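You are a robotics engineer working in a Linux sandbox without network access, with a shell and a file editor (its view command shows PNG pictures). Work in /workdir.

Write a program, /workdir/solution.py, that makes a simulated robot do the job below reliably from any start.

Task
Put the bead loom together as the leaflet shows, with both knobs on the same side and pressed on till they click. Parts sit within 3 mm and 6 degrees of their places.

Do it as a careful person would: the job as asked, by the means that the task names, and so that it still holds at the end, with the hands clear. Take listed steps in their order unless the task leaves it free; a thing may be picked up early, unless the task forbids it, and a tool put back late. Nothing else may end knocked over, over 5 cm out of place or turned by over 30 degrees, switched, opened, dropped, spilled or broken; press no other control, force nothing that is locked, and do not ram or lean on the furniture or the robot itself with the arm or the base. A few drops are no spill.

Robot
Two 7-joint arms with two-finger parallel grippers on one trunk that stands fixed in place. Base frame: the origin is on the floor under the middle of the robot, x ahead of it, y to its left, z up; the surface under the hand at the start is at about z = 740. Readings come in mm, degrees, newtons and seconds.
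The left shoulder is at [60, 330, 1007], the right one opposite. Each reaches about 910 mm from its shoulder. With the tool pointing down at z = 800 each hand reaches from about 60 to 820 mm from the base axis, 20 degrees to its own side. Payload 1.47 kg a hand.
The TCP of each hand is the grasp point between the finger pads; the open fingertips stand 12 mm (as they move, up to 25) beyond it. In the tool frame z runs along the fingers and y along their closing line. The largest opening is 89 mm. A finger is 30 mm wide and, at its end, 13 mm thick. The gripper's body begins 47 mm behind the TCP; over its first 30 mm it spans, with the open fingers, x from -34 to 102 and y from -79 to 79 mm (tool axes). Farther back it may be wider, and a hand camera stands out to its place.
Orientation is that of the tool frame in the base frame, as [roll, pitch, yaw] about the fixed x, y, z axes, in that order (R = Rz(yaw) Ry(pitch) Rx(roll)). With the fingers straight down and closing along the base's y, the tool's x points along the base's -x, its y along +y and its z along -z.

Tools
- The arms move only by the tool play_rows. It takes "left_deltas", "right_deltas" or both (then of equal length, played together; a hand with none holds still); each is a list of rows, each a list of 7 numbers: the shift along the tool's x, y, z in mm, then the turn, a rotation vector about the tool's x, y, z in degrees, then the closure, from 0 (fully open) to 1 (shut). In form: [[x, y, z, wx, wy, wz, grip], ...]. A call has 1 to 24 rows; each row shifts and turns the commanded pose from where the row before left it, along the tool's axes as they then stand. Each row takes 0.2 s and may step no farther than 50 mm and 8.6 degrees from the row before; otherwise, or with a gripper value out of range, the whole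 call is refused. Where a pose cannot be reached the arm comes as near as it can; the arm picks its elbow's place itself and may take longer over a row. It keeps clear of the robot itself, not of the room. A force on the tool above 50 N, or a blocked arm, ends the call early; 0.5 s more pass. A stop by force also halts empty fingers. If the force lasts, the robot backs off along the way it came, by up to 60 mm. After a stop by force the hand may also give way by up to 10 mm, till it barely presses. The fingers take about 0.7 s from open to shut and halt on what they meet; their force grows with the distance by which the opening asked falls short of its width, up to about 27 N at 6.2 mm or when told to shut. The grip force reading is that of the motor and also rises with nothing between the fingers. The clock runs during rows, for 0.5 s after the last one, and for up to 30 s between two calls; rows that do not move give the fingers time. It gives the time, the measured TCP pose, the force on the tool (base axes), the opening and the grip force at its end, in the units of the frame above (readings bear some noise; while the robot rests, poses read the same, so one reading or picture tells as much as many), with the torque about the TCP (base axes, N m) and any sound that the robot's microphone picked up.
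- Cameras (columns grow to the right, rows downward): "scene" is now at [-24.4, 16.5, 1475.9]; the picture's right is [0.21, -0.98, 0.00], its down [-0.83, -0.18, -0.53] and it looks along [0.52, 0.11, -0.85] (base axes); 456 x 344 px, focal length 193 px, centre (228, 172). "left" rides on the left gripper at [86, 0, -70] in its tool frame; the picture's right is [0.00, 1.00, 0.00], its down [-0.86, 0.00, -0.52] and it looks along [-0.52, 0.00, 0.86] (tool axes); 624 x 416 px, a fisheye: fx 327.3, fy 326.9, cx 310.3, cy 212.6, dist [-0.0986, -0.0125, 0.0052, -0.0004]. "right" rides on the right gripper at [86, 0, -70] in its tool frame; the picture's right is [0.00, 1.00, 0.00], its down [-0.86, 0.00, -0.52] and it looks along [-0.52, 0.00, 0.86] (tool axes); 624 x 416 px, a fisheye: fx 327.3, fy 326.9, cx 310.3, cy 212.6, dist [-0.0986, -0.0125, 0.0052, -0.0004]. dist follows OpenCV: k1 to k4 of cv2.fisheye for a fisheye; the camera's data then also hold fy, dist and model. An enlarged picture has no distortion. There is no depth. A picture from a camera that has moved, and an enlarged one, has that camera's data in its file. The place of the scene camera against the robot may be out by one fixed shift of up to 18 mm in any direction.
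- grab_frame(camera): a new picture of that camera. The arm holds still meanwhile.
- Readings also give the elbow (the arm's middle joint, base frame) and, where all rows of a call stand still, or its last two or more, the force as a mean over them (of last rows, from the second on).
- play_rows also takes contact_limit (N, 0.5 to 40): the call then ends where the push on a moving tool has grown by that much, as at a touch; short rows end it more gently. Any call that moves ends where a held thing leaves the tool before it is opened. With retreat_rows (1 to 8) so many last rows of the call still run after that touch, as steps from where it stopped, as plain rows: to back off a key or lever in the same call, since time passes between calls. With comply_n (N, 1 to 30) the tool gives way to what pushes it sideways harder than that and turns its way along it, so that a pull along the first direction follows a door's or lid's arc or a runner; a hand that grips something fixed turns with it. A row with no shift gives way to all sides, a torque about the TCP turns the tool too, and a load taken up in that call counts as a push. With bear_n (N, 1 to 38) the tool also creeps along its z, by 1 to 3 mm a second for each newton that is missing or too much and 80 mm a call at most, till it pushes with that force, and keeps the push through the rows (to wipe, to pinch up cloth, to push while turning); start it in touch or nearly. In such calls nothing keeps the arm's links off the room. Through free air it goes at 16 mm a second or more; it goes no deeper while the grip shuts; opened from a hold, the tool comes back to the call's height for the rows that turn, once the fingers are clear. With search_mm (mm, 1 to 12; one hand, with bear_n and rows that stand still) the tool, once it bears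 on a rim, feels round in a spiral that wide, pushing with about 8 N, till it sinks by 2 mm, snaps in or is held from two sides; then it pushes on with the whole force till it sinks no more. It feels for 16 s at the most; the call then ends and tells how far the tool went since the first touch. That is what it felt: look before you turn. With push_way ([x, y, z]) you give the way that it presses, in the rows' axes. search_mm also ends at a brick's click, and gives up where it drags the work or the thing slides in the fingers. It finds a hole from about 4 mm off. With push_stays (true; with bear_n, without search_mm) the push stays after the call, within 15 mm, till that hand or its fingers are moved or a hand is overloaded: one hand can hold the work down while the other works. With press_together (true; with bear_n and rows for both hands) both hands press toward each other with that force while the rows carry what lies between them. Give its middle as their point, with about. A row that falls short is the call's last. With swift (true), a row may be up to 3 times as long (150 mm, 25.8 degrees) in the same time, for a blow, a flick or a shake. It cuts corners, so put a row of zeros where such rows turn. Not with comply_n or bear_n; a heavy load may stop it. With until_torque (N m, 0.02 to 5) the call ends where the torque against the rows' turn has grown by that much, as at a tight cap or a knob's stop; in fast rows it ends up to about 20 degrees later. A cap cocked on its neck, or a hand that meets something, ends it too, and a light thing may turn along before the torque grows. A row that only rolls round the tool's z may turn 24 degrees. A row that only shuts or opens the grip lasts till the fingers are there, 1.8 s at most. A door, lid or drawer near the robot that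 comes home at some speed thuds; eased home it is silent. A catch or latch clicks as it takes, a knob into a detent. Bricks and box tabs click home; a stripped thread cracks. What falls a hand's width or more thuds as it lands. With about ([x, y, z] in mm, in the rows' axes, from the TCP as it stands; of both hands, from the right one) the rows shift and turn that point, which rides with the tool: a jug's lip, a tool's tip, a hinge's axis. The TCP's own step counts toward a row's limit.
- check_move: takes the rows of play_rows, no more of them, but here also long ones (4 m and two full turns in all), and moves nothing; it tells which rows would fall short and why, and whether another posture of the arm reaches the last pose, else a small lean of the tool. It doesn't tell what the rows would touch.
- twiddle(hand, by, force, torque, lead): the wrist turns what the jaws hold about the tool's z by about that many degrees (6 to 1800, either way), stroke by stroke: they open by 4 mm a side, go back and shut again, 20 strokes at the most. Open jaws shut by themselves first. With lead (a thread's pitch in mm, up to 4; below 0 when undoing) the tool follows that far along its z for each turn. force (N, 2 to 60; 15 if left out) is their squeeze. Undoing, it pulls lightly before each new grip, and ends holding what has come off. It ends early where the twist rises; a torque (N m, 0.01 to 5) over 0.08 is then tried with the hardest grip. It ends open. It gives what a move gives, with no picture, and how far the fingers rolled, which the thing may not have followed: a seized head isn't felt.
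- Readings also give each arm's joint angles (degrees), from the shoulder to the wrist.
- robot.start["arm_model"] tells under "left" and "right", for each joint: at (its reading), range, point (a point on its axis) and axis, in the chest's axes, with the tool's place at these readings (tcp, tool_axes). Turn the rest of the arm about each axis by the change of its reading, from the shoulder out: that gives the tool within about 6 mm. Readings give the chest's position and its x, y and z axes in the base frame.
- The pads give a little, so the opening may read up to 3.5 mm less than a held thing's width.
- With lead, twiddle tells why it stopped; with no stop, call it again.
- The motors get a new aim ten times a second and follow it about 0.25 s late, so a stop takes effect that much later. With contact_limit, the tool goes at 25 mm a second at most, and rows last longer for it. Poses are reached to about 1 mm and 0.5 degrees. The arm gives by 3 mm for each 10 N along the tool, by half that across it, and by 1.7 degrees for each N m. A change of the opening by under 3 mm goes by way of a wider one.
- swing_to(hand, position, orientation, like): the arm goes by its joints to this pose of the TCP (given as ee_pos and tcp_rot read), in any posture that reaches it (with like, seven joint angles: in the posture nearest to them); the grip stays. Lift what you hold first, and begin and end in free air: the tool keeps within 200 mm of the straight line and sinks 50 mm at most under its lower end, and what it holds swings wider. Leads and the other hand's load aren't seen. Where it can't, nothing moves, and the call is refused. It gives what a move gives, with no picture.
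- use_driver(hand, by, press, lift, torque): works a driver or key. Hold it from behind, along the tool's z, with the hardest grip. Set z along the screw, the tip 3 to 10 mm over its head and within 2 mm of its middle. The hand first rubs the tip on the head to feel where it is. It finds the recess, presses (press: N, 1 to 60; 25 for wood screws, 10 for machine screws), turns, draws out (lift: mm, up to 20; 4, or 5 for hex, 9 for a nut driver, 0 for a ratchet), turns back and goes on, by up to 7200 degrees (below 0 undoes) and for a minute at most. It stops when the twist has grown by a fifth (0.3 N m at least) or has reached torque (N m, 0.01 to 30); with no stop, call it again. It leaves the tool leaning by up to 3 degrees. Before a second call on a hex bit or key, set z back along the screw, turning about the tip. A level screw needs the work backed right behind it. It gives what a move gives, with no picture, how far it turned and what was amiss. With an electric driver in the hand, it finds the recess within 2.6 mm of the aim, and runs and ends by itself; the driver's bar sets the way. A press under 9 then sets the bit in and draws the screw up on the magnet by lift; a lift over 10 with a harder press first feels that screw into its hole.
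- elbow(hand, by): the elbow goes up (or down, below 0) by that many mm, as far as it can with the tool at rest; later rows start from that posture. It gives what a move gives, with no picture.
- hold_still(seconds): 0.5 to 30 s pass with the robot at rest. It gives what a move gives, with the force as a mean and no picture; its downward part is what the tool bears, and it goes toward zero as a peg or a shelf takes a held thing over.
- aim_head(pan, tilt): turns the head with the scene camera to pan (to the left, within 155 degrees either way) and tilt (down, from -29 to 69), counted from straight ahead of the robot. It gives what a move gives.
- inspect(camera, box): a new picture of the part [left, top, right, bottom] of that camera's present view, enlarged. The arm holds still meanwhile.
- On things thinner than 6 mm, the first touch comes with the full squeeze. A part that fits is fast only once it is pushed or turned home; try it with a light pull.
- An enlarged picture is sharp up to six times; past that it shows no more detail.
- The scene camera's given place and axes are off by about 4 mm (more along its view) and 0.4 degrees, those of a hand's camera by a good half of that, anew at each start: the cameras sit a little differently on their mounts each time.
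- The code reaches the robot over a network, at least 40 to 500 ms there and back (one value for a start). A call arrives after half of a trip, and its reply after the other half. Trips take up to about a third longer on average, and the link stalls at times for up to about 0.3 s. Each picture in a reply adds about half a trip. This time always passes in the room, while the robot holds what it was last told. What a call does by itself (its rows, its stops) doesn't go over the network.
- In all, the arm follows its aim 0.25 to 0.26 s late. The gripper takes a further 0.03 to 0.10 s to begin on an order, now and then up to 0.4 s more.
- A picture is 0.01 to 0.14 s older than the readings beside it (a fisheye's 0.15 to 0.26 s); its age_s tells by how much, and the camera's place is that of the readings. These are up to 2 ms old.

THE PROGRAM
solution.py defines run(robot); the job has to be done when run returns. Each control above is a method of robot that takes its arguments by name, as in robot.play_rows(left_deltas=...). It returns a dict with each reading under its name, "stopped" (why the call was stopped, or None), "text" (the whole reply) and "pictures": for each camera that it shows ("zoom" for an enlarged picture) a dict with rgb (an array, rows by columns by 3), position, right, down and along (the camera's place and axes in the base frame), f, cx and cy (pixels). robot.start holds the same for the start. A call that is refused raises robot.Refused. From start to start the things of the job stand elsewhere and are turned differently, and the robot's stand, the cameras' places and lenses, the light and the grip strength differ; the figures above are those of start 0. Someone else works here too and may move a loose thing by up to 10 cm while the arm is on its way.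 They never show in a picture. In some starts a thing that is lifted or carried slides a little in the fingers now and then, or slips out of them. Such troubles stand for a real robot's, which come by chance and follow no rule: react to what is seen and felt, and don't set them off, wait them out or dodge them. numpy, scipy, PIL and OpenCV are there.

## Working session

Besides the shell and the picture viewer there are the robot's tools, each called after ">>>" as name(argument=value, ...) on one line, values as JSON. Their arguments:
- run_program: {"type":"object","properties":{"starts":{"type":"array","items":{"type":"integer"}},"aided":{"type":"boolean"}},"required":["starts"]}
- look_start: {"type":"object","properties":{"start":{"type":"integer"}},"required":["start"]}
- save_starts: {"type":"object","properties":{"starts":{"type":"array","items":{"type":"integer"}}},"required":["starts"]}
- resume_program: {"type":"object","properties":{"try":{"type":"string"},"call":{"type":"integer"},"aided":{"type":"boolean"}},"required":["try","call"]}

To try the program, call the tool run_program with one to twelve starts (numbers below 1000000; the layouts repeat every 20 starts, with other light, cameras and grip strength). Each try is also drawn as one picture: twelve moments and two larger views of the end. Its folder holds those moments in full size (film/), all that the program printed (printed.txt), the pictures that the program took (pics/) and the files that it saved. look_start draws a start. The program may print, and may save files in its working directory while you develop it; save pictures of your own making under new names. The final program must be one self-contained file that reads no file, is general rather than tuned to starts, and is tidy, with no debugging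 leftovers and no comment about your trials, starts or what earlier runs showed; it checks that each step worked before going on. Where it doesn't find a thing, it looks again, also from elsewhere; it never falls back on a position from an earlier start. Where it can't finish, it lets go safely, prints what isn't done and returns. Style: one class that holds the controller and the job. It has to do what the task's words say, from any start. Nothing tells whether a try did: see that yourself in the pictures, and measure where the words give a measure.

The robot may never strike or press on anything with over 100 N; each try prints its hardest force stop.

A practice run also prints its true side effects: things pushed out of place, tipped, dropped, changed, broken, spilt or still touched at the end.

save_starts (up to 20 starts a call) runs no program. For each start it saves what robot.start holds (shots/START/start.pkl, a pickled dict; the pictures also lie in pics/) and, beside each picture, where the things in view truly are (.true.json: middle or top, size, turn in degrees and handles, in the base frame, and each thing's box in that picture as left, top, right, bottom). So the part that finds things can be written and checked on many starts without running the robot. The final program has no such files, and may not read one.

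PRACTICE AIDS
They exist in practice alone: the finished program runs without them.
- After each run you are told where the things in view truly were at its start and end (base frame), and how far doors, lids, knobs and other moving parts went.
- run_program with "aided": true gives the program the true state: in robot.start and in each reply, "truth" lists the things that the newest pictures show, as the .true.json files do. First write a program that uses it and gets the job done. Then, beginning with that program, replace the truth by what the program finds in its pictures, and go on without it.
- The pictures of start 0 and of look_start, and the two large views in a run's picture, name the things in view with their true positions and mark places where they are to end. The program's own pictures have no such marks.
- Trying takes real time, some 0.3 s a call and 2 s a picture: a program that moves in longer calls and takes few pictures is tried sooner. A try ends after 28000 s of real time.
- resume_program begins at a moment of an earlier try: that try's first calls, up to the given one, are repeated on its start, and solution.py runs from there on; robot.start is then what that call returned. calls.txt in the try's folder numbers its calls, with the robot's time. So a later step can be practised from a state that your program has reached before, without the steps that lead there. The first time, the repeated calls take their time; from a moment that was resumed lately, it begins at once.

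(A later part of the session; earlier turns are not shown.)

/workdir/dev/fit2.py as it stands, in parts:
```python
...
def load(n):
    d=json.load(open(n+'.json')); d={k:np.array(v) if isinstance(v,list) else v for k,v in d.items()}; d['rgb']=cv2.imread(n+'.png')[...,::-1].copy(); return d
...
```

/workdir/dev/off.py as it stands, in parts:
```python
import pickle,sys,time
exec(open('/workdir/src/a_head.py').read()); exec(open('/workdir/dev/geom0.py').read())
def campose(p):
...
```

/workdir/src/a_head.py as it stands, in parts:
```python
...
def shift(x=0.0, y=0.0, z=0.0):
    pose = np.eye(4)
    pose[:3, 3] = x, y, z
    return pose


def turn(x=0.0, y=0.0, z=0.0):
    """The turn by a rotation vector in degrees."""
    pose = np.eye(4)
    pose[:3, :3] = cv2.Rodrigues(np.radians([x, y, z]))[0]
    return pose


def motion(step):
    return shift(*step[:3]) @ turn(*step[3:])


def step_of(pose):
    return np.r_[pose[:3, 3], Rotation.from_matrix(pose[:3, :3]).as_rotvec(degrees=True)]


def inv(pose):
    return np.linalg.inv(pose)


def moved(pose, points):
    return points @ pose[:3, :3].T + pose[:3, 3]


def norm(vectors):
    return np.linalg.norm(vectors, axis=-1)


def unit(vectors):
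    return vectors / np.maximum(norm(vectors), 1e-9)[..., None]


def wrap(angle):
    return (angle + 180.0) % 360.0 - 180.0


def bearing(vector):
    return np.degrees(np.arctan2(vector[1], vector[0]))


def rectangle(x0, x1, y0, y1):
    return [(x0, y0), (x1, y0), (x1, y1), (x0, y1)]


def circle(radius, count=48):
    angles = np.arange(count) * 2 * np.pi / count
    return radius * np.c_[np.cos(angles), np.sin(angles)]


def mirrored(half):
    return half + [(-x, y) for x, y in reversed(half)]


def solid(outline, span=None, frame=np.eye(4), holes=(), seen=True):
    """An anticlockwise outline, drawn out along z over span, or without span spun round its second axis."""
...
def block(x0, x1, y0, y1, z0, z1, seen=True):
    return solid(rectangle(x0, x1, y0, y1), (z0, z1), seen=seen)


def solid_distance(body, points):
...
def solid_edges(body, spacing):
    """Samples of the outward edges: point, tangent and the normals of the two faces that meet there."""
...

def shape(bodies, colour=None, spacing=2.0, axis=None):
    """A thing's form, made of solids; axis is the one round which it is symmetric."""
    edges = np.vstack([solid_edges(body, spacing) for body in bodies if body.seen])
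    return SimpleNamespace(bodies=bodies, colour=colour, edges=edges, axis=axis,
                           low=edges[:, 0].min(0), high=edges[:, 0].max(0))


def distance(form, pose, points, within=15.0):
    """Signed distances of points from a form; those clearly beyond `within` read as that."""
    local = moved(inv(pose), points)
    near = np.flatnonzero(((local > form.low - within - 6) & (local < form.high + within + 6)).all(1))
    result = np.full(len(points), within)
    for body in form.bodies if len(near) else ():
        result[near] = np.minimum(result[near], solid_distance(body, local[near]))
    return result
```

```bash
cd /workdir; cat dev/e9.py; cat dev/mont.py; python3 - <<'E'
import pickle
s=pickle.load(open('shots/0/start.pkl','rb'))
for k,v in s.items():
    if k=='pictures':
        for c,p in v.items(): print(c,{a:(b if a!='rgb' else b.shape) for a,b in p.items()})
    elif k=='truth': print(v[:2])
    else: print(k,v)
E
python3 dev/mont.py 4 1 $(for i in 0 1 2 3 4 5 6 7 8 9 10 11; do ls shots/$i/pics/*scene.png; done)
```

```text
def run(robot):
    b=B(robot)
    b.show=lambda *a,**k:None
    def find(r,name,near):
        c=[t for t in r['truth'] if t['name']==name]
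        if not c: return None
        return min(c,key=lambda t:np.linalg.norm(np.array(t['centre'][:2])-near[:2]))
    T={}
    for t in robot.start['truth']: T.setdefault(t['name'],[]).append(t)
    b.swing('left',[400,400,1000],Rz(90)@DOWN)
    b.swing('right',[400,-400,1000],Rz(-90)@DOWN)
    def trial(h,name,t,yawoff,w,z,off=0,tilt=0,back=0):
        sg=1 if h=='left' else -1
        for k in range(2):
            c=np.array(t['centre']); yaw=t['yaw']+yawoff if yawoff is not None else 180
            yaw=(sg*yaw-70)%180+70; yaw*=sg
            R0=Rz(yaw)@DOWN; R=R0@Ry(tilt)
            p=np.r_[c[:2],z]+off*R0[:,0]
            if k==0:
                b.swing(h,p+[0,0,110],R); b.setgrip(h,1-w/89); r=robot.grab_frame(camera=h); t2=find(r,name,c)
                if np.linalg.norm(np.array(t2['centre'])-c)>2: print('  MOVED before',name,c,t2['centre'],t2['yaw']-t['yaw'])
                t=t2
        r=b.go(h,p,R,step=5,still=0,contact_limit=6)
        t2=find(r,name,c)
        if r['stopped'] or np.linalg.norm(np.array(t2['centre'])-c)>2:
            print('  MOVED in descent',name,c,t2['centre'],r['stopped'],b.pose(h)[0]); b.go(h,p+[0,0,130],R); return
        r=b.setgrip(h,1); t0=find(r,name,c); rel0=np.array(t0['centre'])-b.pose(h)[0]
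        print(name,'w',r[h+'_grip_width'],'f',r[h+'_finger_force'],end=' ')
        for d,st in (([0,0,95],12),([-60,0,95],20),([-60,sg*150,95],25),([0,0,95],25),([0,0,10],15)):
            r=b.go(h,p+d,R,step=st,still=0); t1=find(r,name,b.pose(h)[0]+rel0)
            print('|',np.round(np.array(t1['centre'])-b.pose(h)[0]-rel0).astype(int).tolist(),t1['tilt']-t0['tilt'],t1['yaw']-t0['yaw'],end=' ')
            if r['stopped'] or r[h+'_grip_width']<5: print('LOST',r['stopped'],b.pose(h)[0],t1,end=''); break
        else: b.go(h,p,R,step=2,still=0,contact_limit=3)
        print()
        b.setgrip(h,1-w/89); b.go(h,b.pose(h)[0]+[0,0,130],R)
    def safe(*a,**k):
        try: trial(*a,**k)
        except robot.Refused as e: print('refused',e)
    safe('left','sealed bead pot',T['sealed bead pot'][0],None,68,768)
    for t in T['warp comb']: safe('left','warp comb',t,90,30,770)
    b.swing('left',[400,400,1000],Rz(90)@DOWN)
    for t in T['roller knob']: safe('right','roller knob',t,None,50,769.3,off=-7,tilt=-45)
    safe('right','loom side',min(T['loom side'],key=lambda t:t['centre'][0]),0,30,797,off=-76)
import sys,glob
from PIL import Image, ImageDraw
def mont(fs,out,cols=3,scale=1.0):
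    ims=[Image.open(f).convert('RGB') for f in fs]
    w=int(max(i.size[0] for i in ims)*scale);h=int(max(i.size[1] for i in ims)*scale)
    W=Image.new('RGB',(w*min(cols,len(ims)),h*((len(ims)+cols-1)//cols)))
    for s,i in enumerate(ims):
        if scale!=1: i=i.resize((int(i.size[0]*scale),int(i.size[1]*scale)),Image.LANCZOS)
        ImageDraw.Draw(i).text((2,2),'/'.join(fs[s].split('/')[-3::2]),fill=(255,0,255))
        W.paste(i,((s%cols)*w,(s//cols)*h))
    W.save(out)
if __name__=='__main__':
    mont(sys.argv[3:],'/workdir/pics/z.png',int(sys.argv[1]),float(sys.argv[2]))
stopped None
text clock: 0.0
left_ee_pos: [392.6, 245.0, 1060.4]
left_tcp_rot: [-180.0, 0.1, -180.0]
left_wrist_force: [-0.4, 0.9, 0.5]
left_ft_torque: [-0.01, -0.06, -0.01]
left_grip_width: 88.8
left_finger_force: 0.1
left_joint angles: [81.7, -45.2, -45.9, 124.8, -30.7, 90.1, -134.4]
left_elbow: [70.9, 515.6, 1241.4]
right_ee_pos: [445.3, -126.2, 1057.8]
right_tcp_rot: [180.0, 0.0, -180.0]
right_wrist_force: [0.2, -0.1, -0.8]
right_ft_torque: [0.03, 0.02, -0.02]
right_grip_width: 88.8
right_finger_force: 0.1
right_joint angles: [45.2, -8.9, -15.9, 111.2, -2.5, 77.3, -150.0]
right_elbow: [72.3, -335.8, 1303.1]
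chest position: [0.2, -0.1, 1006.9]
chest axes: [[1.0, 0.0, 0.0], [0.0, 1.0, 0.0], [0.0, 0.0, 1.0]]
head pan, tilt: [12.0, 57.8]
clock 0.0
left_ee_pos [392.6, 245.0, 1060.4]
left_tcp_rot [-180.0, 0.1, -180.0]
left_wrist_force [-0.4, 0.9, 0.5]
left_ft_torque [-0.01, -0.06, -0.01]
left_grip_width 88.8
left_finger_force 0.1
left_joint angles [81.7, -45.2, -45.9, 124.8, -30.7, 90.1, -134.4]
left_elbow [70.9, 515.6, 1241.4]
right_ee_pos [445.3, -126.2, 1057.8]
right_tcp_rot [180.0, 0.0, -180.0]
right_wrist_force [0.2, -0.1, -0.8]
right_ft_torque [0.03, 0.02, -0.02]
right_grip_width 88.8
right_finger_force 0.1
right_joint angles [45.2, -8.9, -15.9, 111.2, -2.5, 77.3, -150.0]
right_elbow [72.3, -335.8, 1303.1]
chest position [0.2, -0.1, 1006.9]
chest axes [[1.0, 0.0, 0.0], [0.0, 1.0, 0.0], [0.0, 0.0, 1.0]]
head pan, tilt [12.0, 57.8]
scene {'position': array([ -24.4,   16.5, 1475.9]), 'right': array([ 0.208 , -0.9781,  0.    ]), 'down': array([-0.8279, -0.1761, -0.5325]), 'along': array([ 0.5208,  0.1108, -0.8465]), 'f': 193.3, 'cx': 228.0, 'cy': 172.0, 'age_s': 0.044, 'rgb': (344, 456, 3)}
right {'position': array([ 359.4, -126.3, 1127.5]), 'right': array([ 6.e-04,  1.e+00, -8.e-04]), 'down': array([ 0.856, -0.   ,  0.517]), 'along': array([ 0.517 , -0.0011, -0.856 ]), 'f': 327.3, 'cx': 310.3, 'cy': 212.6, 'fy': 326.9, 'dist': array([-0.0986, -0.0125,  0.0052, -0.0004]), 'model': 'fisheye', 'age_s': 0.225, 'rgb': (416, 624, 3)}
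left {'position': array([ 306.7,  244.8, 1131.7]), 'right': array([-4.e-04,  1.e+00, -3.e-04]), 'down': array([8.551e-01, 5.000e-04, 5.184e-01]), 'along': array([ 0.5184, -0.    , -0.8551]), 'f': 327.3, 'cx': 310.3, 'cy': 212.6, 'fy': 326.9, 'dist': array([-0.0986, -0.0125,  0.0052, -0.0004]), 'model': 'fisheye', 'age_s': 0.209, 'rgb': (416, 624, 3)}
arm_model {'left': {'at': [81.67, -45.16, -45.91, 124.78, -30.71, 90.12, -134.43], 'range': [[-175.0, 175.0], [-116.0, 118.0], [-175.0, 175.0], [-3.0, 181.0], [-175.0, 175.0], [-95.0, 178.0], [-175.0, 175.0]], 'point': [[60.0, 330.0, 0.0], [60.0, 330.0, 0.0], [29.9, 535.6, 206.6], [70.9, 515.5, 232.5], [338.9, 299.0, 300.2], [338.9, 299.0, 300.2], [392.4, 244.8, 203.3]], 'axis': [[0.0, 0.0, -1.0], [0.9894, 0.1449, 0.0], [0.1027, -0.7016, -0.7052], [0.6151, 0.6019, -0.5093], [-0.7007, 0.7135, -0.003], [0.7135, 0.7007, 0.0017], [-0.0019, -0.0006, 1.0]], 'slides': [False, False, False, False, False, False, False], 'tcp': [392.7, 244.9, 53.5], 'tool_axes': [[-1.0, -0.0008, -0.0019], [-0.0008, 1.0, 0.0006], [0.0019, 0.0006, -1.0]]}, 'right': {'at': [45.16, -8.85, -15.9, 111.2, -2.48, 77.33, -150.02], 'range': [[-175.0, 175.0], [-116.0, 118.0], [-175.0, 175.0], [-3.0, 181.0], [-175.0, 175.0], [-95.0, 178.0], [-175.0, 175.0]], 'point': [[60.0, -330.0, 0.0], [60.0, -330.0, 0.0], [28.2, -362.0, 289.5], [73.6, -336.7, 297.3], [379.4, -164.2, 297.7], [379.4, -164.2, 297.7], [445.3, -126.2, 200.7]], 'axis': [[0.0, 0.0, 1.0], [-0.709, 0.7052, 0.0], [-0.1085, -0.1091, 0.9881], [-0.491, 0.8702, 0.0422], [0.8451, 0.4875, -0.2193], [-0.4996, 0.8662, 0.0], [0.0, 0.0001, -1.0]], 'slides': [False, False, False, False, False, False, False], 'tcp': [445.3, -126.2, 50.9], 'tool_axes': [[-1.0, 0.0, 0.0], [0.0, 1.0, 0.0001], [0.0, 0.0001, -1.0]]}}
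```

View /workdir/pics/z.png

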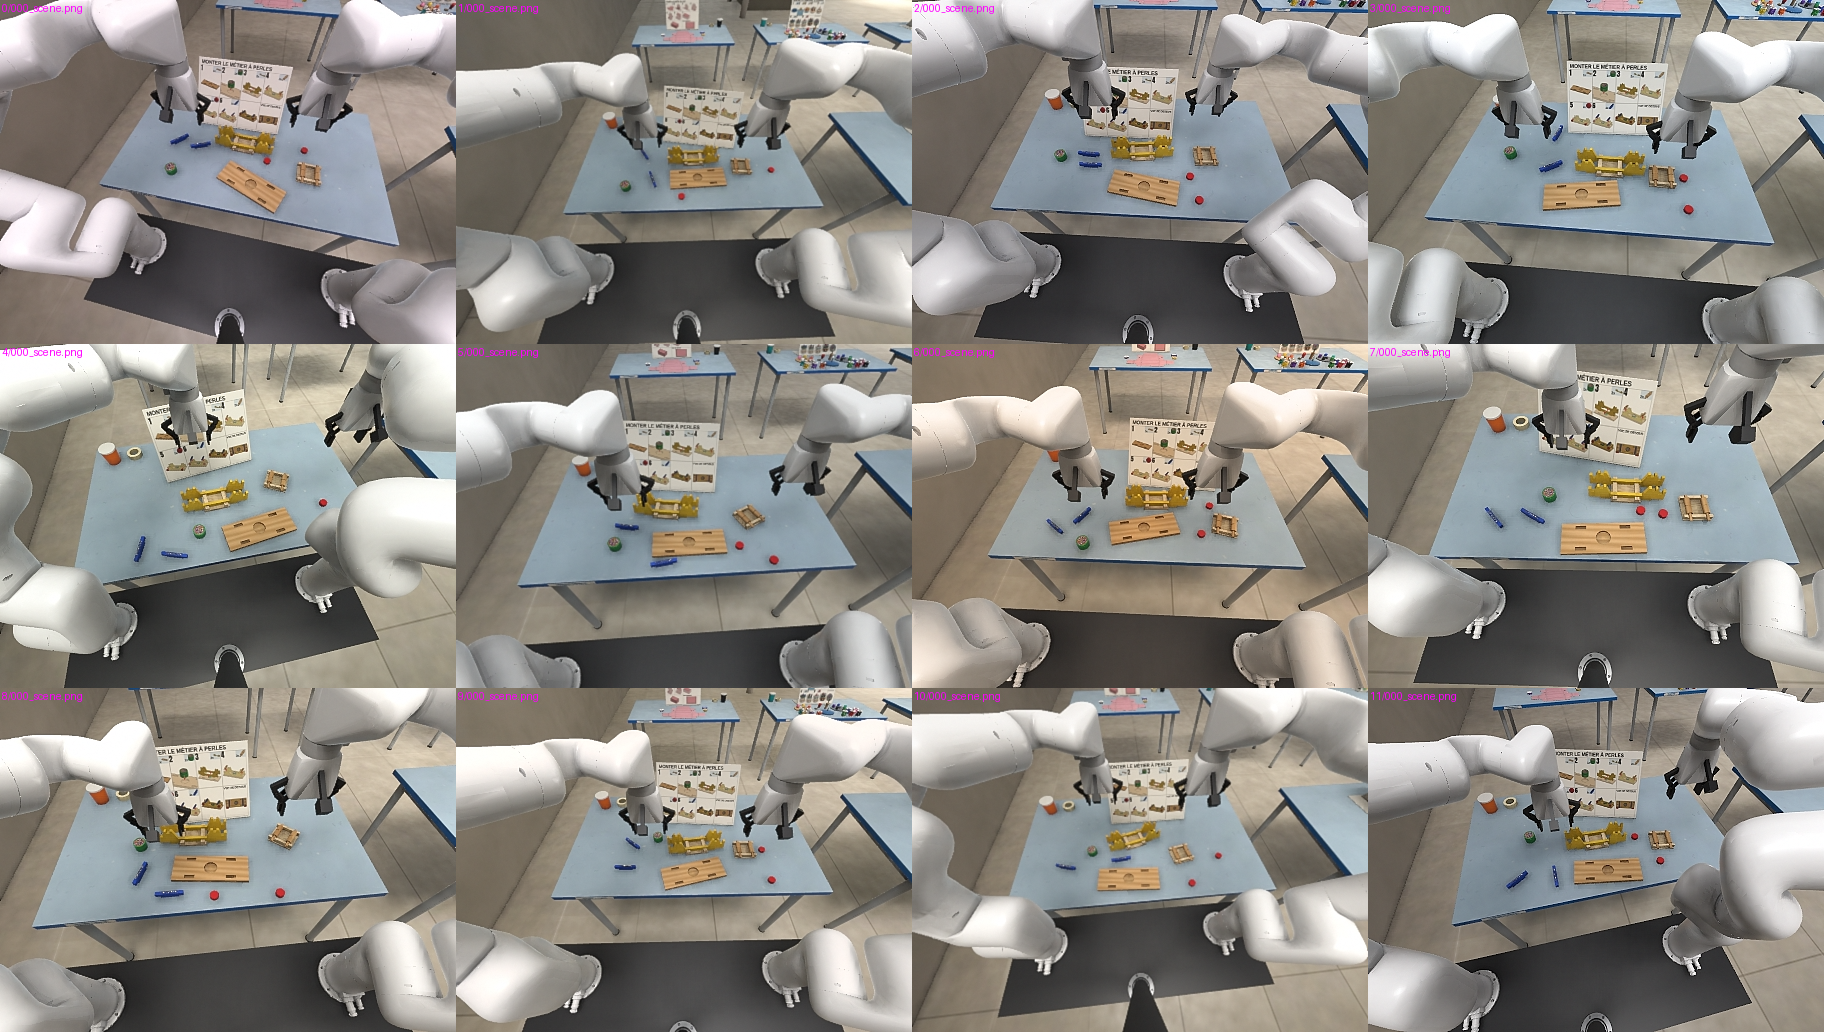

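```bash
cd /workdir; python3 - <<'E'
import pickle,numpy as np
for r in ('005','006','007','008','009'):
    L=pickle.load(open(f'runs/{r}_start0/log.pkl','rb'))
    print(r,[(i,l['tag']) for i,l in enumerate(L)])
for i in range(20):
    s=pickle.load(open(f'shots/{i}/start.pkl','rb'))
    print(i,s['left_ee_pos'],s['left_tcp_rot'],np.round(s['left_joint angles']).astype(int).tolist(),s['right_ee_pos'],s['right_tcp_rot'],np.round(s['right_joint angles']).astype(int).tolist())
E
grep -A0 -h leaflet truth_all.txt; ls runs/008_start0/pics runs/003_start17/pics
```

```text
005 [(0, 'grip side'), (1, 'own'), (2, 'grip side'), (3, 'own'), (4, 'grip side'), (5, 'own'), (6, 'grip front'), (7, 'grip front'), (8, 'grip front')]
006 [(0, 'board'), (1, 'board'), (2, 'board'), (3, 'board'), (4, 'board'), (5, 'board'), (6, 'sides'), (7, 'sides'), (8, 'pregrasp side'), (9, 'grasp side'), (10, 'held side'), (11, 'side face'), (12, 'side face'), (13, 'side face'), (14, 'side below')]
007 [(0, 'pregrasp side'), (1, 'grasp side'), (2, 'held side'), (3, 'side face'), (4, 'side face'), (5, 'side face'), (6, 'side below'), (7, 'side below')]
008 [(0, 'pregrasp'), (1, 'grasp'), (2, 'knob side'), (3, 'knob below'), (4, 'knob below'), (5, 'pregrasp'), (6, 'grasp'), (7, 'roller side'), (8, 'roller below'), (9, 'pregrasp'), (10, 'grasp'), (11, 'comb side'), (12, 'comb end'), (13, 'pregrasp'), (14, 'grasp'), (15, 'pot')]
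009 [(0, 'hover'), (1, 'pre'), (2, 'held'), (3, 'before'), (4, 'before'), (5, 'after'), (6, 'after')]
0 [392.6, 245.0, 1060.4] [-180.0, 0.1, -180.0] [82, -45, -46, 125, -31, 90, -134] [445.3, -126.2, 1057.8] [180.0, 0.0, -180.0] [45, -9, -16, 111, -2, 77, -150]
1 [443.0, 133.9, 1024.8] [-180.0, 0.0, 180.0] [44, -10, -16, 117, -3, 72, -150] [393.6, -243.6, 1066.0] [180.0, 0.0, -180.0] [76, -40, -43, 124, -26, 88, -139]
2 [438.7, 147.7, 1061.7] [180.0, 0.0, -180.0] [40, -12, -13, 114, -3, 78, -152] [564.6, -207.8, 979.3] [180.0, 0.0, -180.0] [-54, 41, 88, 101, -42, 80, -138]
3 [456.3, 238.6, 1029.6] [180.0, 0.0, -180.0] [74, -24, -52, 120, -19, 76, -150] [432.3, -164.9, 1018.9] [180.0, 0.0, 180.0] [83, -23, -51, 122, -18, 74, -140]
4 [528.6, -2.6, 1016.6] [-180.0, 0.0, 180.0] [17, 21, 24, 84, -8, 77, -139] [398.0, -444.4, 1061.6] [-180.0, 0.0, 180.0] [-63, -30, 34, 124, 16, 82, 145]
5 [443.4, 132.8, 1024.7] [180.0, 0.0, 180.0] [46, -10, -18, 117, -3, 72, -150] [471.9, -353.7, 1015.2] [180.0, 0.0, -180.0] [71, -31, -61, 121, -28, 77, -160]
6 [430.5, 170.1, 1015.0] [180.0, 0.0, 180.0] [39, -15, -14, 124, -4, 70, -153] [425.5, -182.4, 1028.7] [-180.0, 0.0, 180.0] [82, -27, -49, 123, -21, 77, -139]
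7 [455.1, 82.9, 994.9] [180.0, 0.0, -180.0] [28, -2, 4, 114, 0, 68, -148] [384.2, -258.1, 1087.7] [-180.0, 0.1, 179.9] [75, -43, -41, 122, -26, 93, -139]
8 [443.2, 133.3, 981.8] [180.0, 0.0, -180.0] [40, -8, -12, 123, -2, 65, -151] [402.9, -227.4, 1072.1] [-180.0, 0.0, -180.0] [77, -37, -44, 121, -24, 87, -139]
9 [452.2, 99.1, 1026.1] [180.0, 0.0, 180.0] [28, -5, 3, 112, 0, 72, -150] [390.1, -249.2, 1070.9] [180.0, 0.0, -180.0] [74, -41, -42, 124, -26, 89, -139]
10 [515.0, 93.2, 1028.9] [180.0, 0.0, -180.0] [5, 7, 24, 99, -3, 75, -150] [403.3, -227.2, 1087.9] [-180.0, 0.0, 180.0] [79, -37, -44, 118, -24, 90, -139]
11 [462.7, 13.3, 994.7] [180.0, 0.0, 180.0] [23, 7, 16, 104, -2, 69, -140] [452.5, -412.2, 1058.6] [180.0, 0.0, -180.0] [-61, -21, 41, 117, 14, 79, 156]
12 [462.9, -4.5, 1040.4] [180.0, 0.0, 180.0] [29, 9, 12, 94, -2, 77, -139] [436.2, -469.5, 1025.6] [-180.0, 0.0, -180.0] [-79, -25, 50, 122, 19, 76, 143]
13 [386.7, 61.0, 1082.9] [-180.0, 0.0, 180.0] [33, -11, 6, 109, 1, 81, -142] [486.4, -434.8, 1014.8] [-180.0, 0.0, -180.0] [-59, -10, 42, 117, 7, 71, 160]
14 [462.8, -2.4, 1043.2] [-180.0, 0.0, -180.0] [28, 9, 13, 94, -2, 77, -139] [357.3, -293.8, 1086.8] [-179.9, 0.1, 180.0] [57, -44, -32, 127, -22, 92, -148]
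15 [459.1, 58.5, 1008.1] [-180.0, 0.0, 180.0] [27, 1, 7, 109, 0, 70, -146] [505.0, -372.1, 1006.5] [-180.0, 0.1, 180.0] [-87, -23, 71, 116, 23, 73, 156]
16 [446.4, 121.9, 1040.8] [180.0, 0.0, -180.0] [41, -8, -12, 113, -2, 74, -150] [405.9, -222.3, 1041.8] [180.0, 0.0, 179.9] [78, -36, -46, 126, -26, 82, -138]
17 [415.8, 202.8, 1081.9] [180.0, 0.0, -180.0] [38, -20, -15, 118, -5, 82, -156] [443.3, -216.3, 1074.1] [-180.0, 0.0, 180.0] [99, -41, -58, 113, -34, 92, -132]
18 [388.9, 46.2, 1077.5] [-179.9, 0.1, 180.0] [36, -9, 5, 108, 1, 80, -140] [467.2, -378.2, 1072.7] [180.0, 0.0, 180.0] [-61, -20, 46, 113, 15, 82, 160]
19 [418.3, 197.9, 1048.6] [180.0, 0.0, -180.0] [38, -20, -15, 122, -5, 77, -155] [398.9, -234.3, 1083.6] [-180.0, 0.0, 180.0] [77, -38, -43, 120, -25, 90, -139]
   loom leaflet [733.0, 92.0, 873.0] [420.0, 193.0, 265.0] -91.0 0 [740.0, 1005.0] 
--
   loom leaflet [737.0, -43.0, 873.0] [420.0, 193.0, 265.0] -81.0 0 [740.0, 1005.0] 
--
   loom leaflet [713.0, 23.0, 873.0] [420.0, 193.0, 265.0] -101.0 0 [740.0, 1005.0] 
--
   loom leaflet [805.0, 39.0, 873.0] [420.0, 193.0, 265.0] -88.0 0 [740.0, 1005.0] 
--
   loom leaflet [759.0, -116.0, 873.0] [420.0, 193.0, 265.0] -90.0 0 [740.0, 1005.0] 
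--
   loom leaflet [822.0, -198.0, 873.0] [420.0, 193.0, 265.0] -106.0 0 [740.0, 1005.0] 
--
   loom leaflet [703.0, -2.0, 873.0] [420.0, 193.0, 265.0] -88.0 0 [740.0, 1005.0] 
--
   loom leaflet [762.0, -100.0, 873.0] [420.0, 193.0, 265.0] -89.0 0 [740.0, 1005.0] 
--
   loom leaflet [780.0, -11.0, 873.0] [420.0, 193.0, 265.0] -98.0 0 [740.0, 1005.0] 
--
   loom leaflet [766.0, -108.0, 873.0] [420.0, 193.0, 265.0] -89.0 0 [740.0, 1005.0] 
--
   loom leaflet [715.0, 76.0, 873.0] [420.0, 193.0, 265.0] -85.0 0 [740.0, 1005.0] 
runs/003_start17/pics:
000_left.json
000_left.png
000_right.json
000_right.png
000_scene.json
000_scene.png
001_zoom.json
001_zoom.png
002_zoom.json
002_zoom.png
003_zoom.json
003_zoom.png
004_zoom.json
004_zoom.png
005_zoom.json
005_zoom.png

runs/008_start0/pics:
000_left.json
000_left.png
000_right.json
000_right.png
000_scene.json
000_scene.png
005_zoom.json
005_zoom.png
007_zoom.json
007_zoom.png
013_zoom.json
013_zoom.png
017_zoom.json
017_zoom.png
020_zoom.json
020_zoom.png
032_zoom.json
032_zoom.png
034_zoom.json
034_zoom.png
039_zoom.json
039_zoom.png
043_zoom.json
043_zoom.png
059_zoom.json
059_zoom.png
062_zoom.json
062_zoom.png
067_zoom.json
067_zoom.png
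071_zoom.json
071_zoom.png
081_zoom.json
081_zoom.png
083_zoom.json
083_zoom.png
088_zoom.json
088_zoom.png
```

```bash
cd /workdir; python3 dev/mont.py 3 0.9 runs/008_start0/pics/039_zoom.png runs/008_start0/pics/043_zoom.png $(ls runs/006_start0/pics/*zoom.png | sed -n '2p;7p;8p') shots/17/pics/000_right.png
```

```text
(no output)
```

View /workdir/pics/z.png

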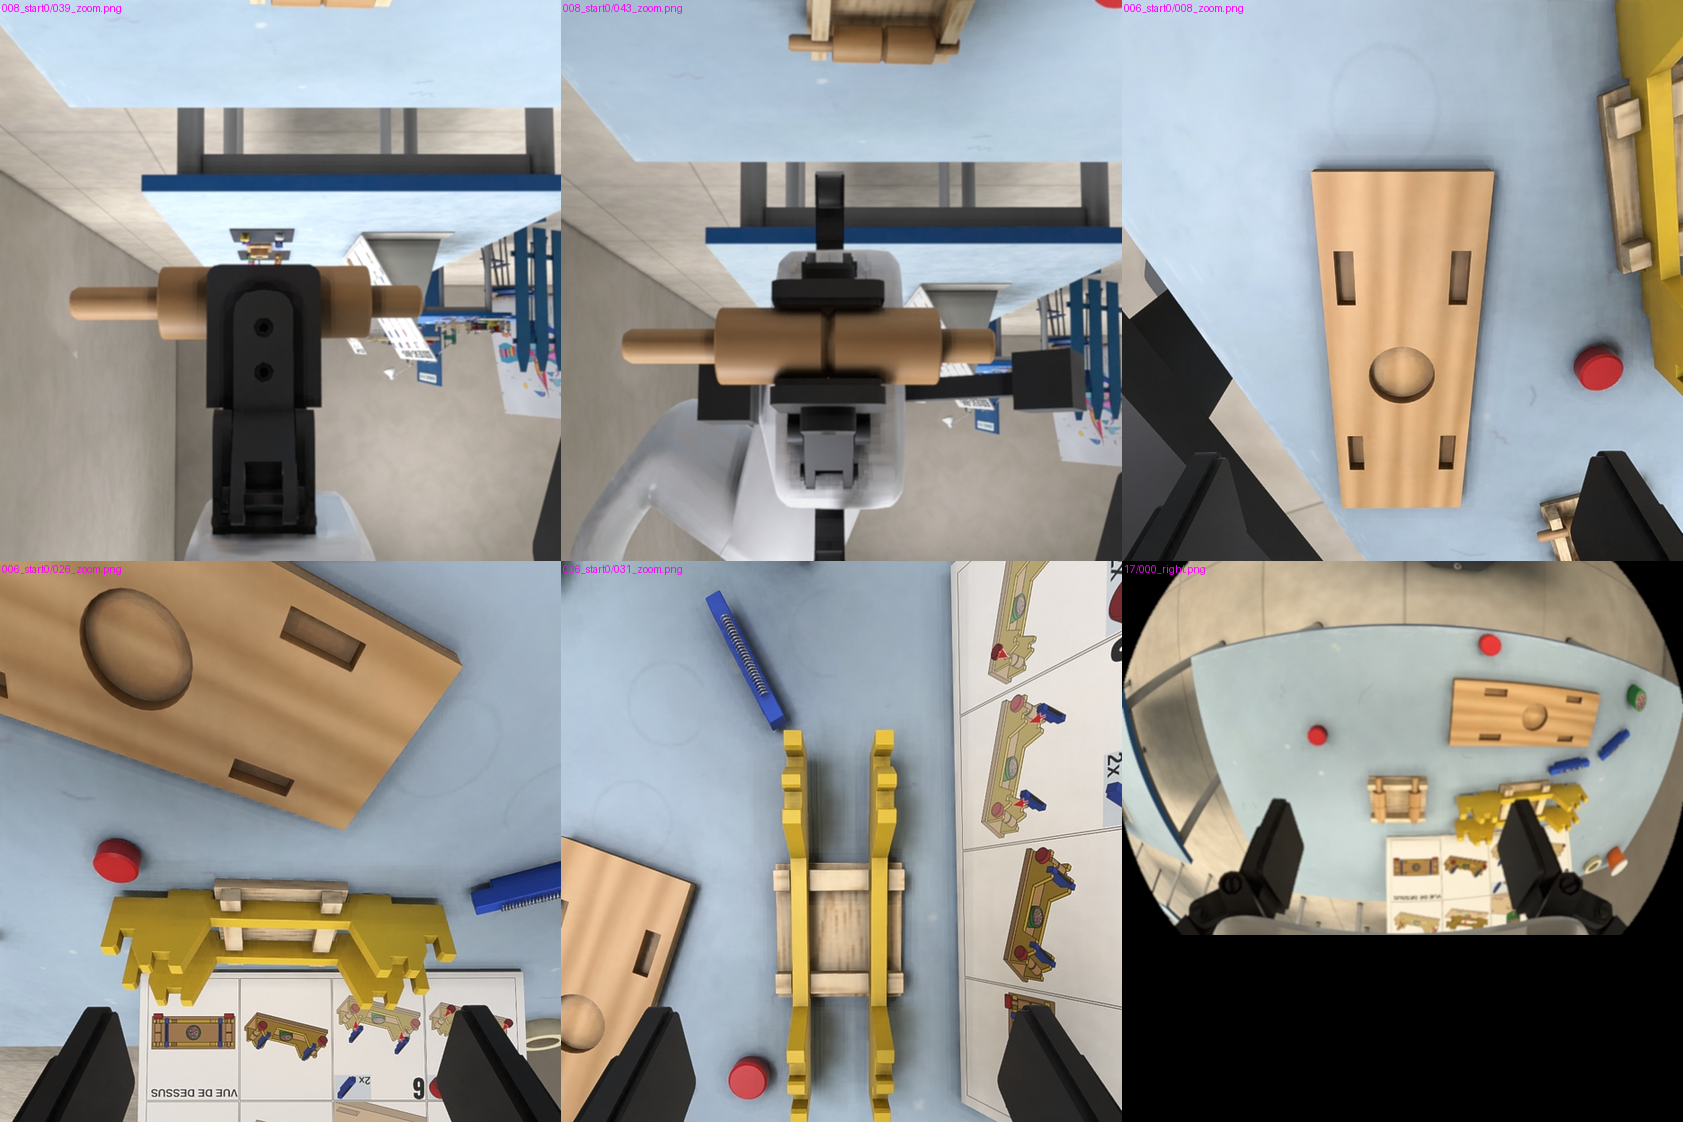

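```bash
cd /workdir; python3 - <<'E'
s=open('src/a_head.py').read()
a=s.index('def shape(')
s=s[:a]+'''def shape(bodies, colour=None, spacing=2.0, axis=None):
    """A thing's form, made of solids; axis is the one round which it is symmetric."""
    edges = np.vstack([solid_edges(body, spacing) for body in bodies])
    low, high = edges[:, 0].min(0), edges[:, 0].max(0)
    return SimpleNamespace(bodies=bodies, colour=colour, axis=axis, points=edges[:, 0], low=low, high=high,
                           middle=(low + high) / 2, radius=norm(high - low) / 2,
                           edges=np.vstack([solid_edges(body, spacing) for body in bodies if body.seen]))


def distance(form, pose, points, within=30.0):
    """Signed distances of points from a form; those beyond `within` read as that."""
    local = (points - pose[:3, 3]) @ pose[:3, :3]
    near = np.flatnonzero(((local > form.low - within) & (local < form.high + within)).all(1))
    result = np.full(len(points), within)
    for body in form.bodies if len(near) else ():
        result[near] = np.minimum(result[near], solid_distance(body, local[near]))
    return result


def gap(these, those, within=30.0):
    """The least distance between two lists of (form, pose)."""
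    least = within
    for (form, pose), (other, place) in product(these, those):
        if norm(moved(pose, form.middle) - moved(place, other.middle)) < form.radius + other.radius + least:
            least = min(distance(form, pose, moved(place, other.points), max(least, 1.0)).min(),
                        distance(other, place, moved(pose, form.points), max(least, 1.0)).min(), least)
    return least


def lowest(form, pose):
    return (form.points @ pose[2, :3]).min() + pose[2, 3]


'''
open('src/a_head.py','w').write(s)
E
cat > src/b_forms.py <<'E'
DOWN = turn(y=180)
STAND = turn(x=90)
ACROSS = turn(z=90) @ STAND
SIGN = {"left": 1, "right": -1}
OTHER = {"left": "right", "right": "left"}
WIDEST = 89.0
LENS = shift(86, 0, -70) @ turn(y=-31.2)

POCKETS = [rectangle(x - 18.35, x + 18.35, y - 6.4, y + 6.4) for x, y in product((-75.1, 75.1), (-38, 38))]
SIDE_HALF = [(57.5, 0), (57.5, -8.3), (58.7, -9.5), (91.3, -9.5), (92.5, -8.3), (92.5, 0), (136, 0), (136, 49),
             (127.3, 49), (125.2, 46), (125.2, 31.8), (113.7, 31.8), (113.7, 46), (104, 64), (98.2, 64),
             (96.9, 62.5), (96.9, 52), (83.7, 52), (83.7, 62.5), (82.1, 64), (74, 64), (56, 20)]
ROLLER_HALF = [(0, -46.5), (4, -46.5), (5, -45.5), (5, -31.3), (10.2, -31.3), (11, -30.5), (11, 30.5), (10.2, 31.3),
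               (5, 31.3), (5, 56), (3.6, 58.5), (0, 58.5)]
FORMS = {
    "board": shape([solid(rectangle(-140, 140, -54, 54), (0, 14), holes=[circle(24.8)] + POCKETS)], "wood", 3.0),
    "pot": shape([solid([(0, 0), (22.5, 0), (24, 1.5), (24, 33), (23, 34), (0, 34)])], "green", 4.0, axis=2),
    "side": shape([solid(mirrored(SIDE_HALF), (-6, 6), STAND)], "yellow", 2.5),
    "roller": shape([solid(ROLLER_HALF, None, turn(y=90))], "wood", 4.0, axis=0),
    "knob": shape([solid([(0, 0), (13.3, 0), (16, 2.7), (16, 16.2), (14.2, 18), (0, 18)])], "red", 3.0, axis=2),
    "comb": shape([solid(mirrored([(31.5, 0), (31.5, 8), (48, 8), (48, 24)]), (-6, 6), STAND),
                   block(-29, 29, -3, 3, 24, 29, seen=False)], "blue"),
    "rest": shape([block(-54, 54, -50, 50, 0, 6), block(-47, -33, -50, 50, 6, 24), block(33, 47, -50, 50, 6, 24)],
                  "wood", 4.0),
    "cradle": shape([block(-47, 47, -50, 50, 0, 6), block(-45, -33, -50, 50, 6, 23), block(33, 45, -50, 50, 6, 23)],
                    "wood", 4.0),
    "leaflet": shape([solid([(-97, 0), (97, 0), (0, 265)], (-210, 210), ACROSS)], "white", 8.0),
    "cup": shape([solid([(0, 0), (30, 0), (42, 100), (0, 100)])], "orange", 12.0, axis=2),
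}
FINGER = shape([solid(mirrored([(16, -42), (16, -2.3), (13.7, 0)]), (-13, 0), STAND),
                solid([(0, -97), (41, -97), (41, -56), (14, -40), (0, -40)], (-15, 15), ACROSS)], spacing=4.0)
PALM = shape([solid(mirrored([(37, -152), (37, -110), (27, -43)]), (-53, 53), STAND),
              solid([(30, -135), (111, -88), (99, -63), (75, -76), (30, -110)], (-13, 13), STAND, seen=False),
              block(-57, -30, -15, 15, -118, -81), solid(circle(50, 8), (-300, -152))], spacing=8.0)


def fingertip(opening):
    """How far the fingertips stand beyond the TCP."""
    return np.sqrt(55 ** 2 - (opening / 2 - 9) ** 2) - 29.7


def gripper(tool, opening):
    finger = shift(0, opening / 2, fingertip(opening))
    return [(FINGER, tool @ finger), (FINGER, tool @ turn(z=180) @ finger), (PALM, tool)]


def attitude(tool):
    """A tool's orientation as a yaw about the vertical and a lean from pointing down."""
    _, _, z, w = Rotation.from_matrix((tool @ DOWN)[:3, :3]).as_quat()
    yaw = wrap(2 * np.degrees(np.arctan2(z, w)))
    return yaw, step_of(turn(z=-yaw) @ tool @ DOWN)[3:]


def wrist_of(hand, tool):
    """The wrist's place as seen from the shoulder."""
    return tool[:3, 3] - 247 * tool[:3, 2] - (60, 330 * SIGN[hand], 1007)


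def strain(hand, tool):
    """A rough measure of how awkward a tool pose is for an arm: 0 is easy, 10 is out of reach."""
    wrist = wrist_of(hand, tool)
    span = norm(wrist - 76 * unit(wrist - (wrist @ tool[:3, 2]) * tool[:3, 2]))
    roll = abs(wrap(180 + SIGN[hand] * (attitude(tool)[0] - bearing(wrist))))
    return (np.interp(span, (170, 250, 330, 520, 610, 635, 645), (10, 2, 0, 0, 1.5, 3, 10))
            + np.interp(roll, (100, 150, 180), (0, 0.5, 2.5)) + np.interp(wrist[0], (-20, 60, 160), (10, 2, 0))
            + np.interp(tool[2, 2], (-1, -0.6, -0.3, 0.1), (0, 0.5, 2, 10)))


E
cat > src/d_motion.py <<'E'
class LoomBuilder:
    """Drives the robot and does the job. A step that goes wrong raises RuntimeError and is tried anew."""

    def __init__(self, robot):
        self.robot = robot
        self.reading = robot.start
        self.aim = {hand: self.tool(hand) for hand in SIGN}
        self.asked = {hand: WIDEST for hand in SIGN}
        self.held = {hand: None for hand in SIGN}
        self.mount = {hand: np.eye(4) for hand in SIGN}
        self.table = 740.0
        self.things = []

    # Readings and the room

    def tool(self, hand):
        pose = shift(*self.reading[hand + "_ee_pos"])
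        pose[:3, :3] = Rotation.from_euler("xyz", self.reading[hand + "_tcp_rot"], degrees=True).as_matrix()
        return pose

    def width(self, hand):
        return self.reading[hand + "_grip_width"]

    def load(self, hand, tool):
        """The shapes that move with a hand."""
        part = self.held[hand]
        return gripper(tool, self.width(hand)) + ([(part.form, tool @ part.in_tool)] if part else [])

    def obstacles(self, *without):
        skipped = [id(thing) for thing in without + tuple(self.held.values())]
        return [(thing.form, thing.pose) for thing in self.things if id(thing) not in skipped]

    def clearance(self, shapes, obstacles):
        return min(gap(shapes, obstacles), min(lowest(*item) for item in shapes) - self.table)

    # Moving

    def rows(self, hand, poses):
        closure = 1 - self.asked[hand] / WIDEST
        return [[*map(float, step_of(inv(before) @ after)), float(closure)]
                for before, after in zip([self.aim[hand]] + poses, poses)]

    def note(self, reply):
        self.reading = reply
        for hand, part in self.held.items():
            if part:
                part.pose = self.tool(hand) @ part.in_tool
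        return reply["stopped"]

    def play(self, hand, poses, **options):
        """Runs through the poses, one a row, and tells why it stopped early, if it did."""
        for first in range(0, len(poses), 24):
            batch = poses[first:first + 24]
            stopped = self.note(self.robot.play_rows(**{hand + "_deltas": self.rows(hand, batch)}, **options))
            self.aim[hand] = self.tool(hand) if stopped else batch[-1]
            if stopped:
                return stopped
        return None

    def spaced(self, hand, poses, stride, swivel=7.0):
        """Fills in the way through the poses with steps of at most stride mm and swivel degrees."""
        steps = []
        for before, after in zip([self.aim[hand]] + poses, poses):
            step = step_of(inv(before) @ after)
            count = int(max(norm(step[:3]) / stride, norm(step[3:]) / swivel, 0.001) + 0.999)
            steps += [before @ motion(step * (index + 1) / count) for index in range(count)]
        return steps

    def glide(self, hand, goal, stride=15.0, **options):
        """Goes straight to a pose nearby."""
        return self.play(hand, self.spaced(hand, [goal], stride, min(stride, 7.0)), **options)

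    def swing(self, hand, goal, like=None):
        angles = Rotation.from_matrix(goal[:3, :3]).as_euler("xyz", degrees=True)
        like = self.reading[hand + "_joint angles"] if like is None else like
        try:
            stopped = self.note(self.robot.swing_to(hand=hand, position=goal[:3, 3].tolist(),
                                                    orientation=angles.tolist(), like=[float(q) for q in like]))
        except self.robot.Refused:
            return False
        self.aim[hand] = self.tool(hand) if stopped else goal
        return not stopped

    def set_opening(self, hand, opening):
        self.asked[hand] = opening
        self.play(hand, [self.aim[hand]])

    def reachable(self, hand, poses):
        chosen = poses[::-1][::-(-len(poses) // 24)][::-1]
        try:
            return "fall short" not in self.robot.check_move(**{hand + "_deltas": self.rows(hand, chosen)})["text"]
        except self.robot.Refused:
            return False

    def route(self, hand, goal, spin, bow, margin):
        """Poses from the hand's aim to the goal, raised as far as is needed to clear everything, or None."""
        start = self.aim[hand]
        (yaw, lean), last_lean = attitude(start), attitude(goal)[1]
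        way = goal[:3, 3] - start[:3, 3]
        count = int(max((norm(way) + abs(bow)) / 20, (abs(spin) + norm(last_lean - lean)) / 6)) + 1
        obstacles = self.obstacles() + self.load(OTHER[hand], self.tool(OTHER[hand]))
        poses, lifts = [], []
        for share in np.linspace(0, 1, count + 1):
            pose = (shift(*start[:3, 3] + share * way + (bow * np.sin(np.pi * share), 0, 0))
                    @ turn(z=yaw + share * spin) @ turn(*lean + share * (last_lean - lean)) @ DOWN)
            lift = 0.0
            while (short := margin - self.clearance(self.load(hand, shift(z=lift) @ pose), obstacles)) > 0:
                lift += max(short, 4.0 + lift / 8)
                if pose[2, 3] + lift > self.table + 420:
                    return None
            poses.append(pose)
            lifts.append(lift)
        apart = np.abs(np.subtract.outer(np.arange(count + 1), np.arange(count + 1)))
        lifts = (np.array(lifts) - 12 * np.maximum(apart - 1, 0)).max(1)
        return [shift(z=lift) @ pose for lift, pose in zip(lifts, poses)] + [goal]

    def travel(self, hand, goal, then=()):
        """Takes a hand round everything to the goal, in a posture from which it also reaches the poses in `then`."""
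        side, start = SIGN[hand], self.aim[hand]
        sweep = wrap(bearing(wrist_of(hand, goal)) - bearing(wrist_of(hand, start)))
        roll = self.reading[hand + "_joint angles"][6]
        spins = wrap(attitude(goal)[0] - attitude(start)[0]) + np.array([0, -360, 360])
        spins = sorted(spins, key=lambda spin: abs(roll + side * (spin - sweep)))[:2]
        for bow, spin in product((0, 120, -120), spins):
            if abs(roll + side * (spin - sweep)) > 230:
                continue
            poses = self.route(hand, goal, spin, bow, 14.0 if self.held[hand] else 25.0)
            if poses and self.reachable(hand, poses + list(then)):
                if self.held[hand]:
                    steps = self.spaced(hand, poses, 21.0)
                else:
                    steps = self.spaced(hand, poses, 40.0, 8.0)
                stopped = self.play(hand, steps + [goal] * 2)
                if stopped or norm(self.tool(hand)[:3, 3] - goal[:3, 3]) > 8:
                    raise RuntimeError(f"the {hand} hand did not arrive ({stopped})")
                return True
        return False

    def park(self, hand):
        """Takes a hand out to its own side, above everything."""
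        side = SIGN[hand]
        goal = shift(400, 460 * side, self.table + 280) @ turn(z=180) @ DOWN
        if norm(self.aim[hand][:3, 3] - goal[:3, 3]) > 5 and not self.travel(hand, goal):
            raise RuntimeError(f"the {hand} hand found no way out")

E
cat > dev/s1.py <<'E'
import pickle,time
def run(robot):
    b=LoomBuilder(robot); log=[]
    def snap(h):
        r=robot.grab_frame(camera=h); log.append(dict(hand=h,pic=r['pictures'][h],tool=b.tool(h),width=b.width(h),truth=r.get('truth')))
        print(h,np.round(b.reading[h+'_joint angles']).astype(int).tolist(),b.reading['clock'],round(strain(h,b.tool(h)),2))
    for h in SIGN: log.append(dict(hand=h,pic=robot.start['pictures'][h],tool=b.tool(h),width=b.width(h),truth=robot.start.get('truth')))
    def vp(p,yaw,tilt,d): return shift(*p)@turn(z=yaw)@DOWN@turn(y=tilt)@shift(z=-d)@inv(LENS)
    for h in SIGN:
        s=SIGN[h]
        g=b.aim[h].copy(); g[2,3]=max(g[2,3],1070); b.glide(h,g,30)
    for h in SIGN:
        s=SIGN[h]
        print(b.travel(h,vp((440,380*s,740),90*s,0,430))); snap(h)
    for h in SIGN:
        s=SIGN[h]
        print(b.travel(h,vp((540,60*s,740),180,-5,430))); snap(h)
        b.park(h); print(np.round(b.reading[h+'_joint angles']).astype(int).tolist())
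    pickle.dump(log,open('log.pkl','wb'))
E
cat src/a_head.py src/b_forms.py src/d_motion.py dev/s1.py > solution.py; python3 - <<'E'
import time; t=time.time()
exec(open('/workdir/solution.py').read()); print(time.time()-t)
print({k:len(f.points) for k,f in FORMS.items()},len(FINGER.points),len(PALM.points))
def vp(p,yaw,tilt,d): return shift(*p)@turn(z=yaw)@DOWN@turn(y=tilt)@shift(z=-d)@inv(LENS)
for T in (vp((440,380,740),90,0,430),vp((540,60,740),180,-5,430),vp((540,60,740),180,0,430)): print(np.round(T,2),strain('left',T),attitude(T))
E
```

```text
1.2824125289916992
{'board': 712, 'pot': 672, 'side': 836, 'roller': 1776, 'knob': 480, 'comb': 412, 'rest': 480, 'cradle': 460, 'leaflet': 344, 'cup': 480} 224 505
[[-0.00000e+00 -1.00000e+00 -0.00000e+00  4.40000e+02]
 [-8.60000e-01  0.00000e+00 -5.20000e-01  4.17300e+02]
 [ 5.20000e-01  0.00000e+00 -8.60000e-01  1.06557e+03]
 [ 0.00000e+00  0.00000e+00  0.00000e+00  1.00000e+00]] 0.3760897853456825 (np.float64(90.0), array([1.95388272e-32, 3.12000000e+01, 7.52375960e-32]))
[[ 9.00000e-01 -0.00000e+00  4.40000e-01  5.31220e+02]
 [-0.00000e+00 -1.00000e+00 -0.00000e+00  6.00000e+01]
 [ 4.40000e-01  0.00000e+00 -9.00000e-01  1.06759e+03]
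 [ 0.00000e+00  0.00000e+00  0.00000e+00  1.00000e+00]] 0.12842703790708926 (np.float64(-180.0), array([ 3.20857461e-15,  2.62000000e+01, -1.37880280e-14]))
[[ 8.60000e-01 -0.00000e+00  5.20000e-01  5.02700e+02]
 [-0.00000e+00 -1.00000e+00 -0.00000e+00  6.00000e+01]
 [ 5.20000e-01  0.00000e+00 -8.60000e-01  1.06557e+03]
 [ 0.00000e+00  0.00000e+00  0.00000e+00  1.00000e+00]] 0.18079467479936648 (np.float64(-180.0), array([ 3.82089801e-15,  3.12000000e+01, -1.36849189e-14]))
```

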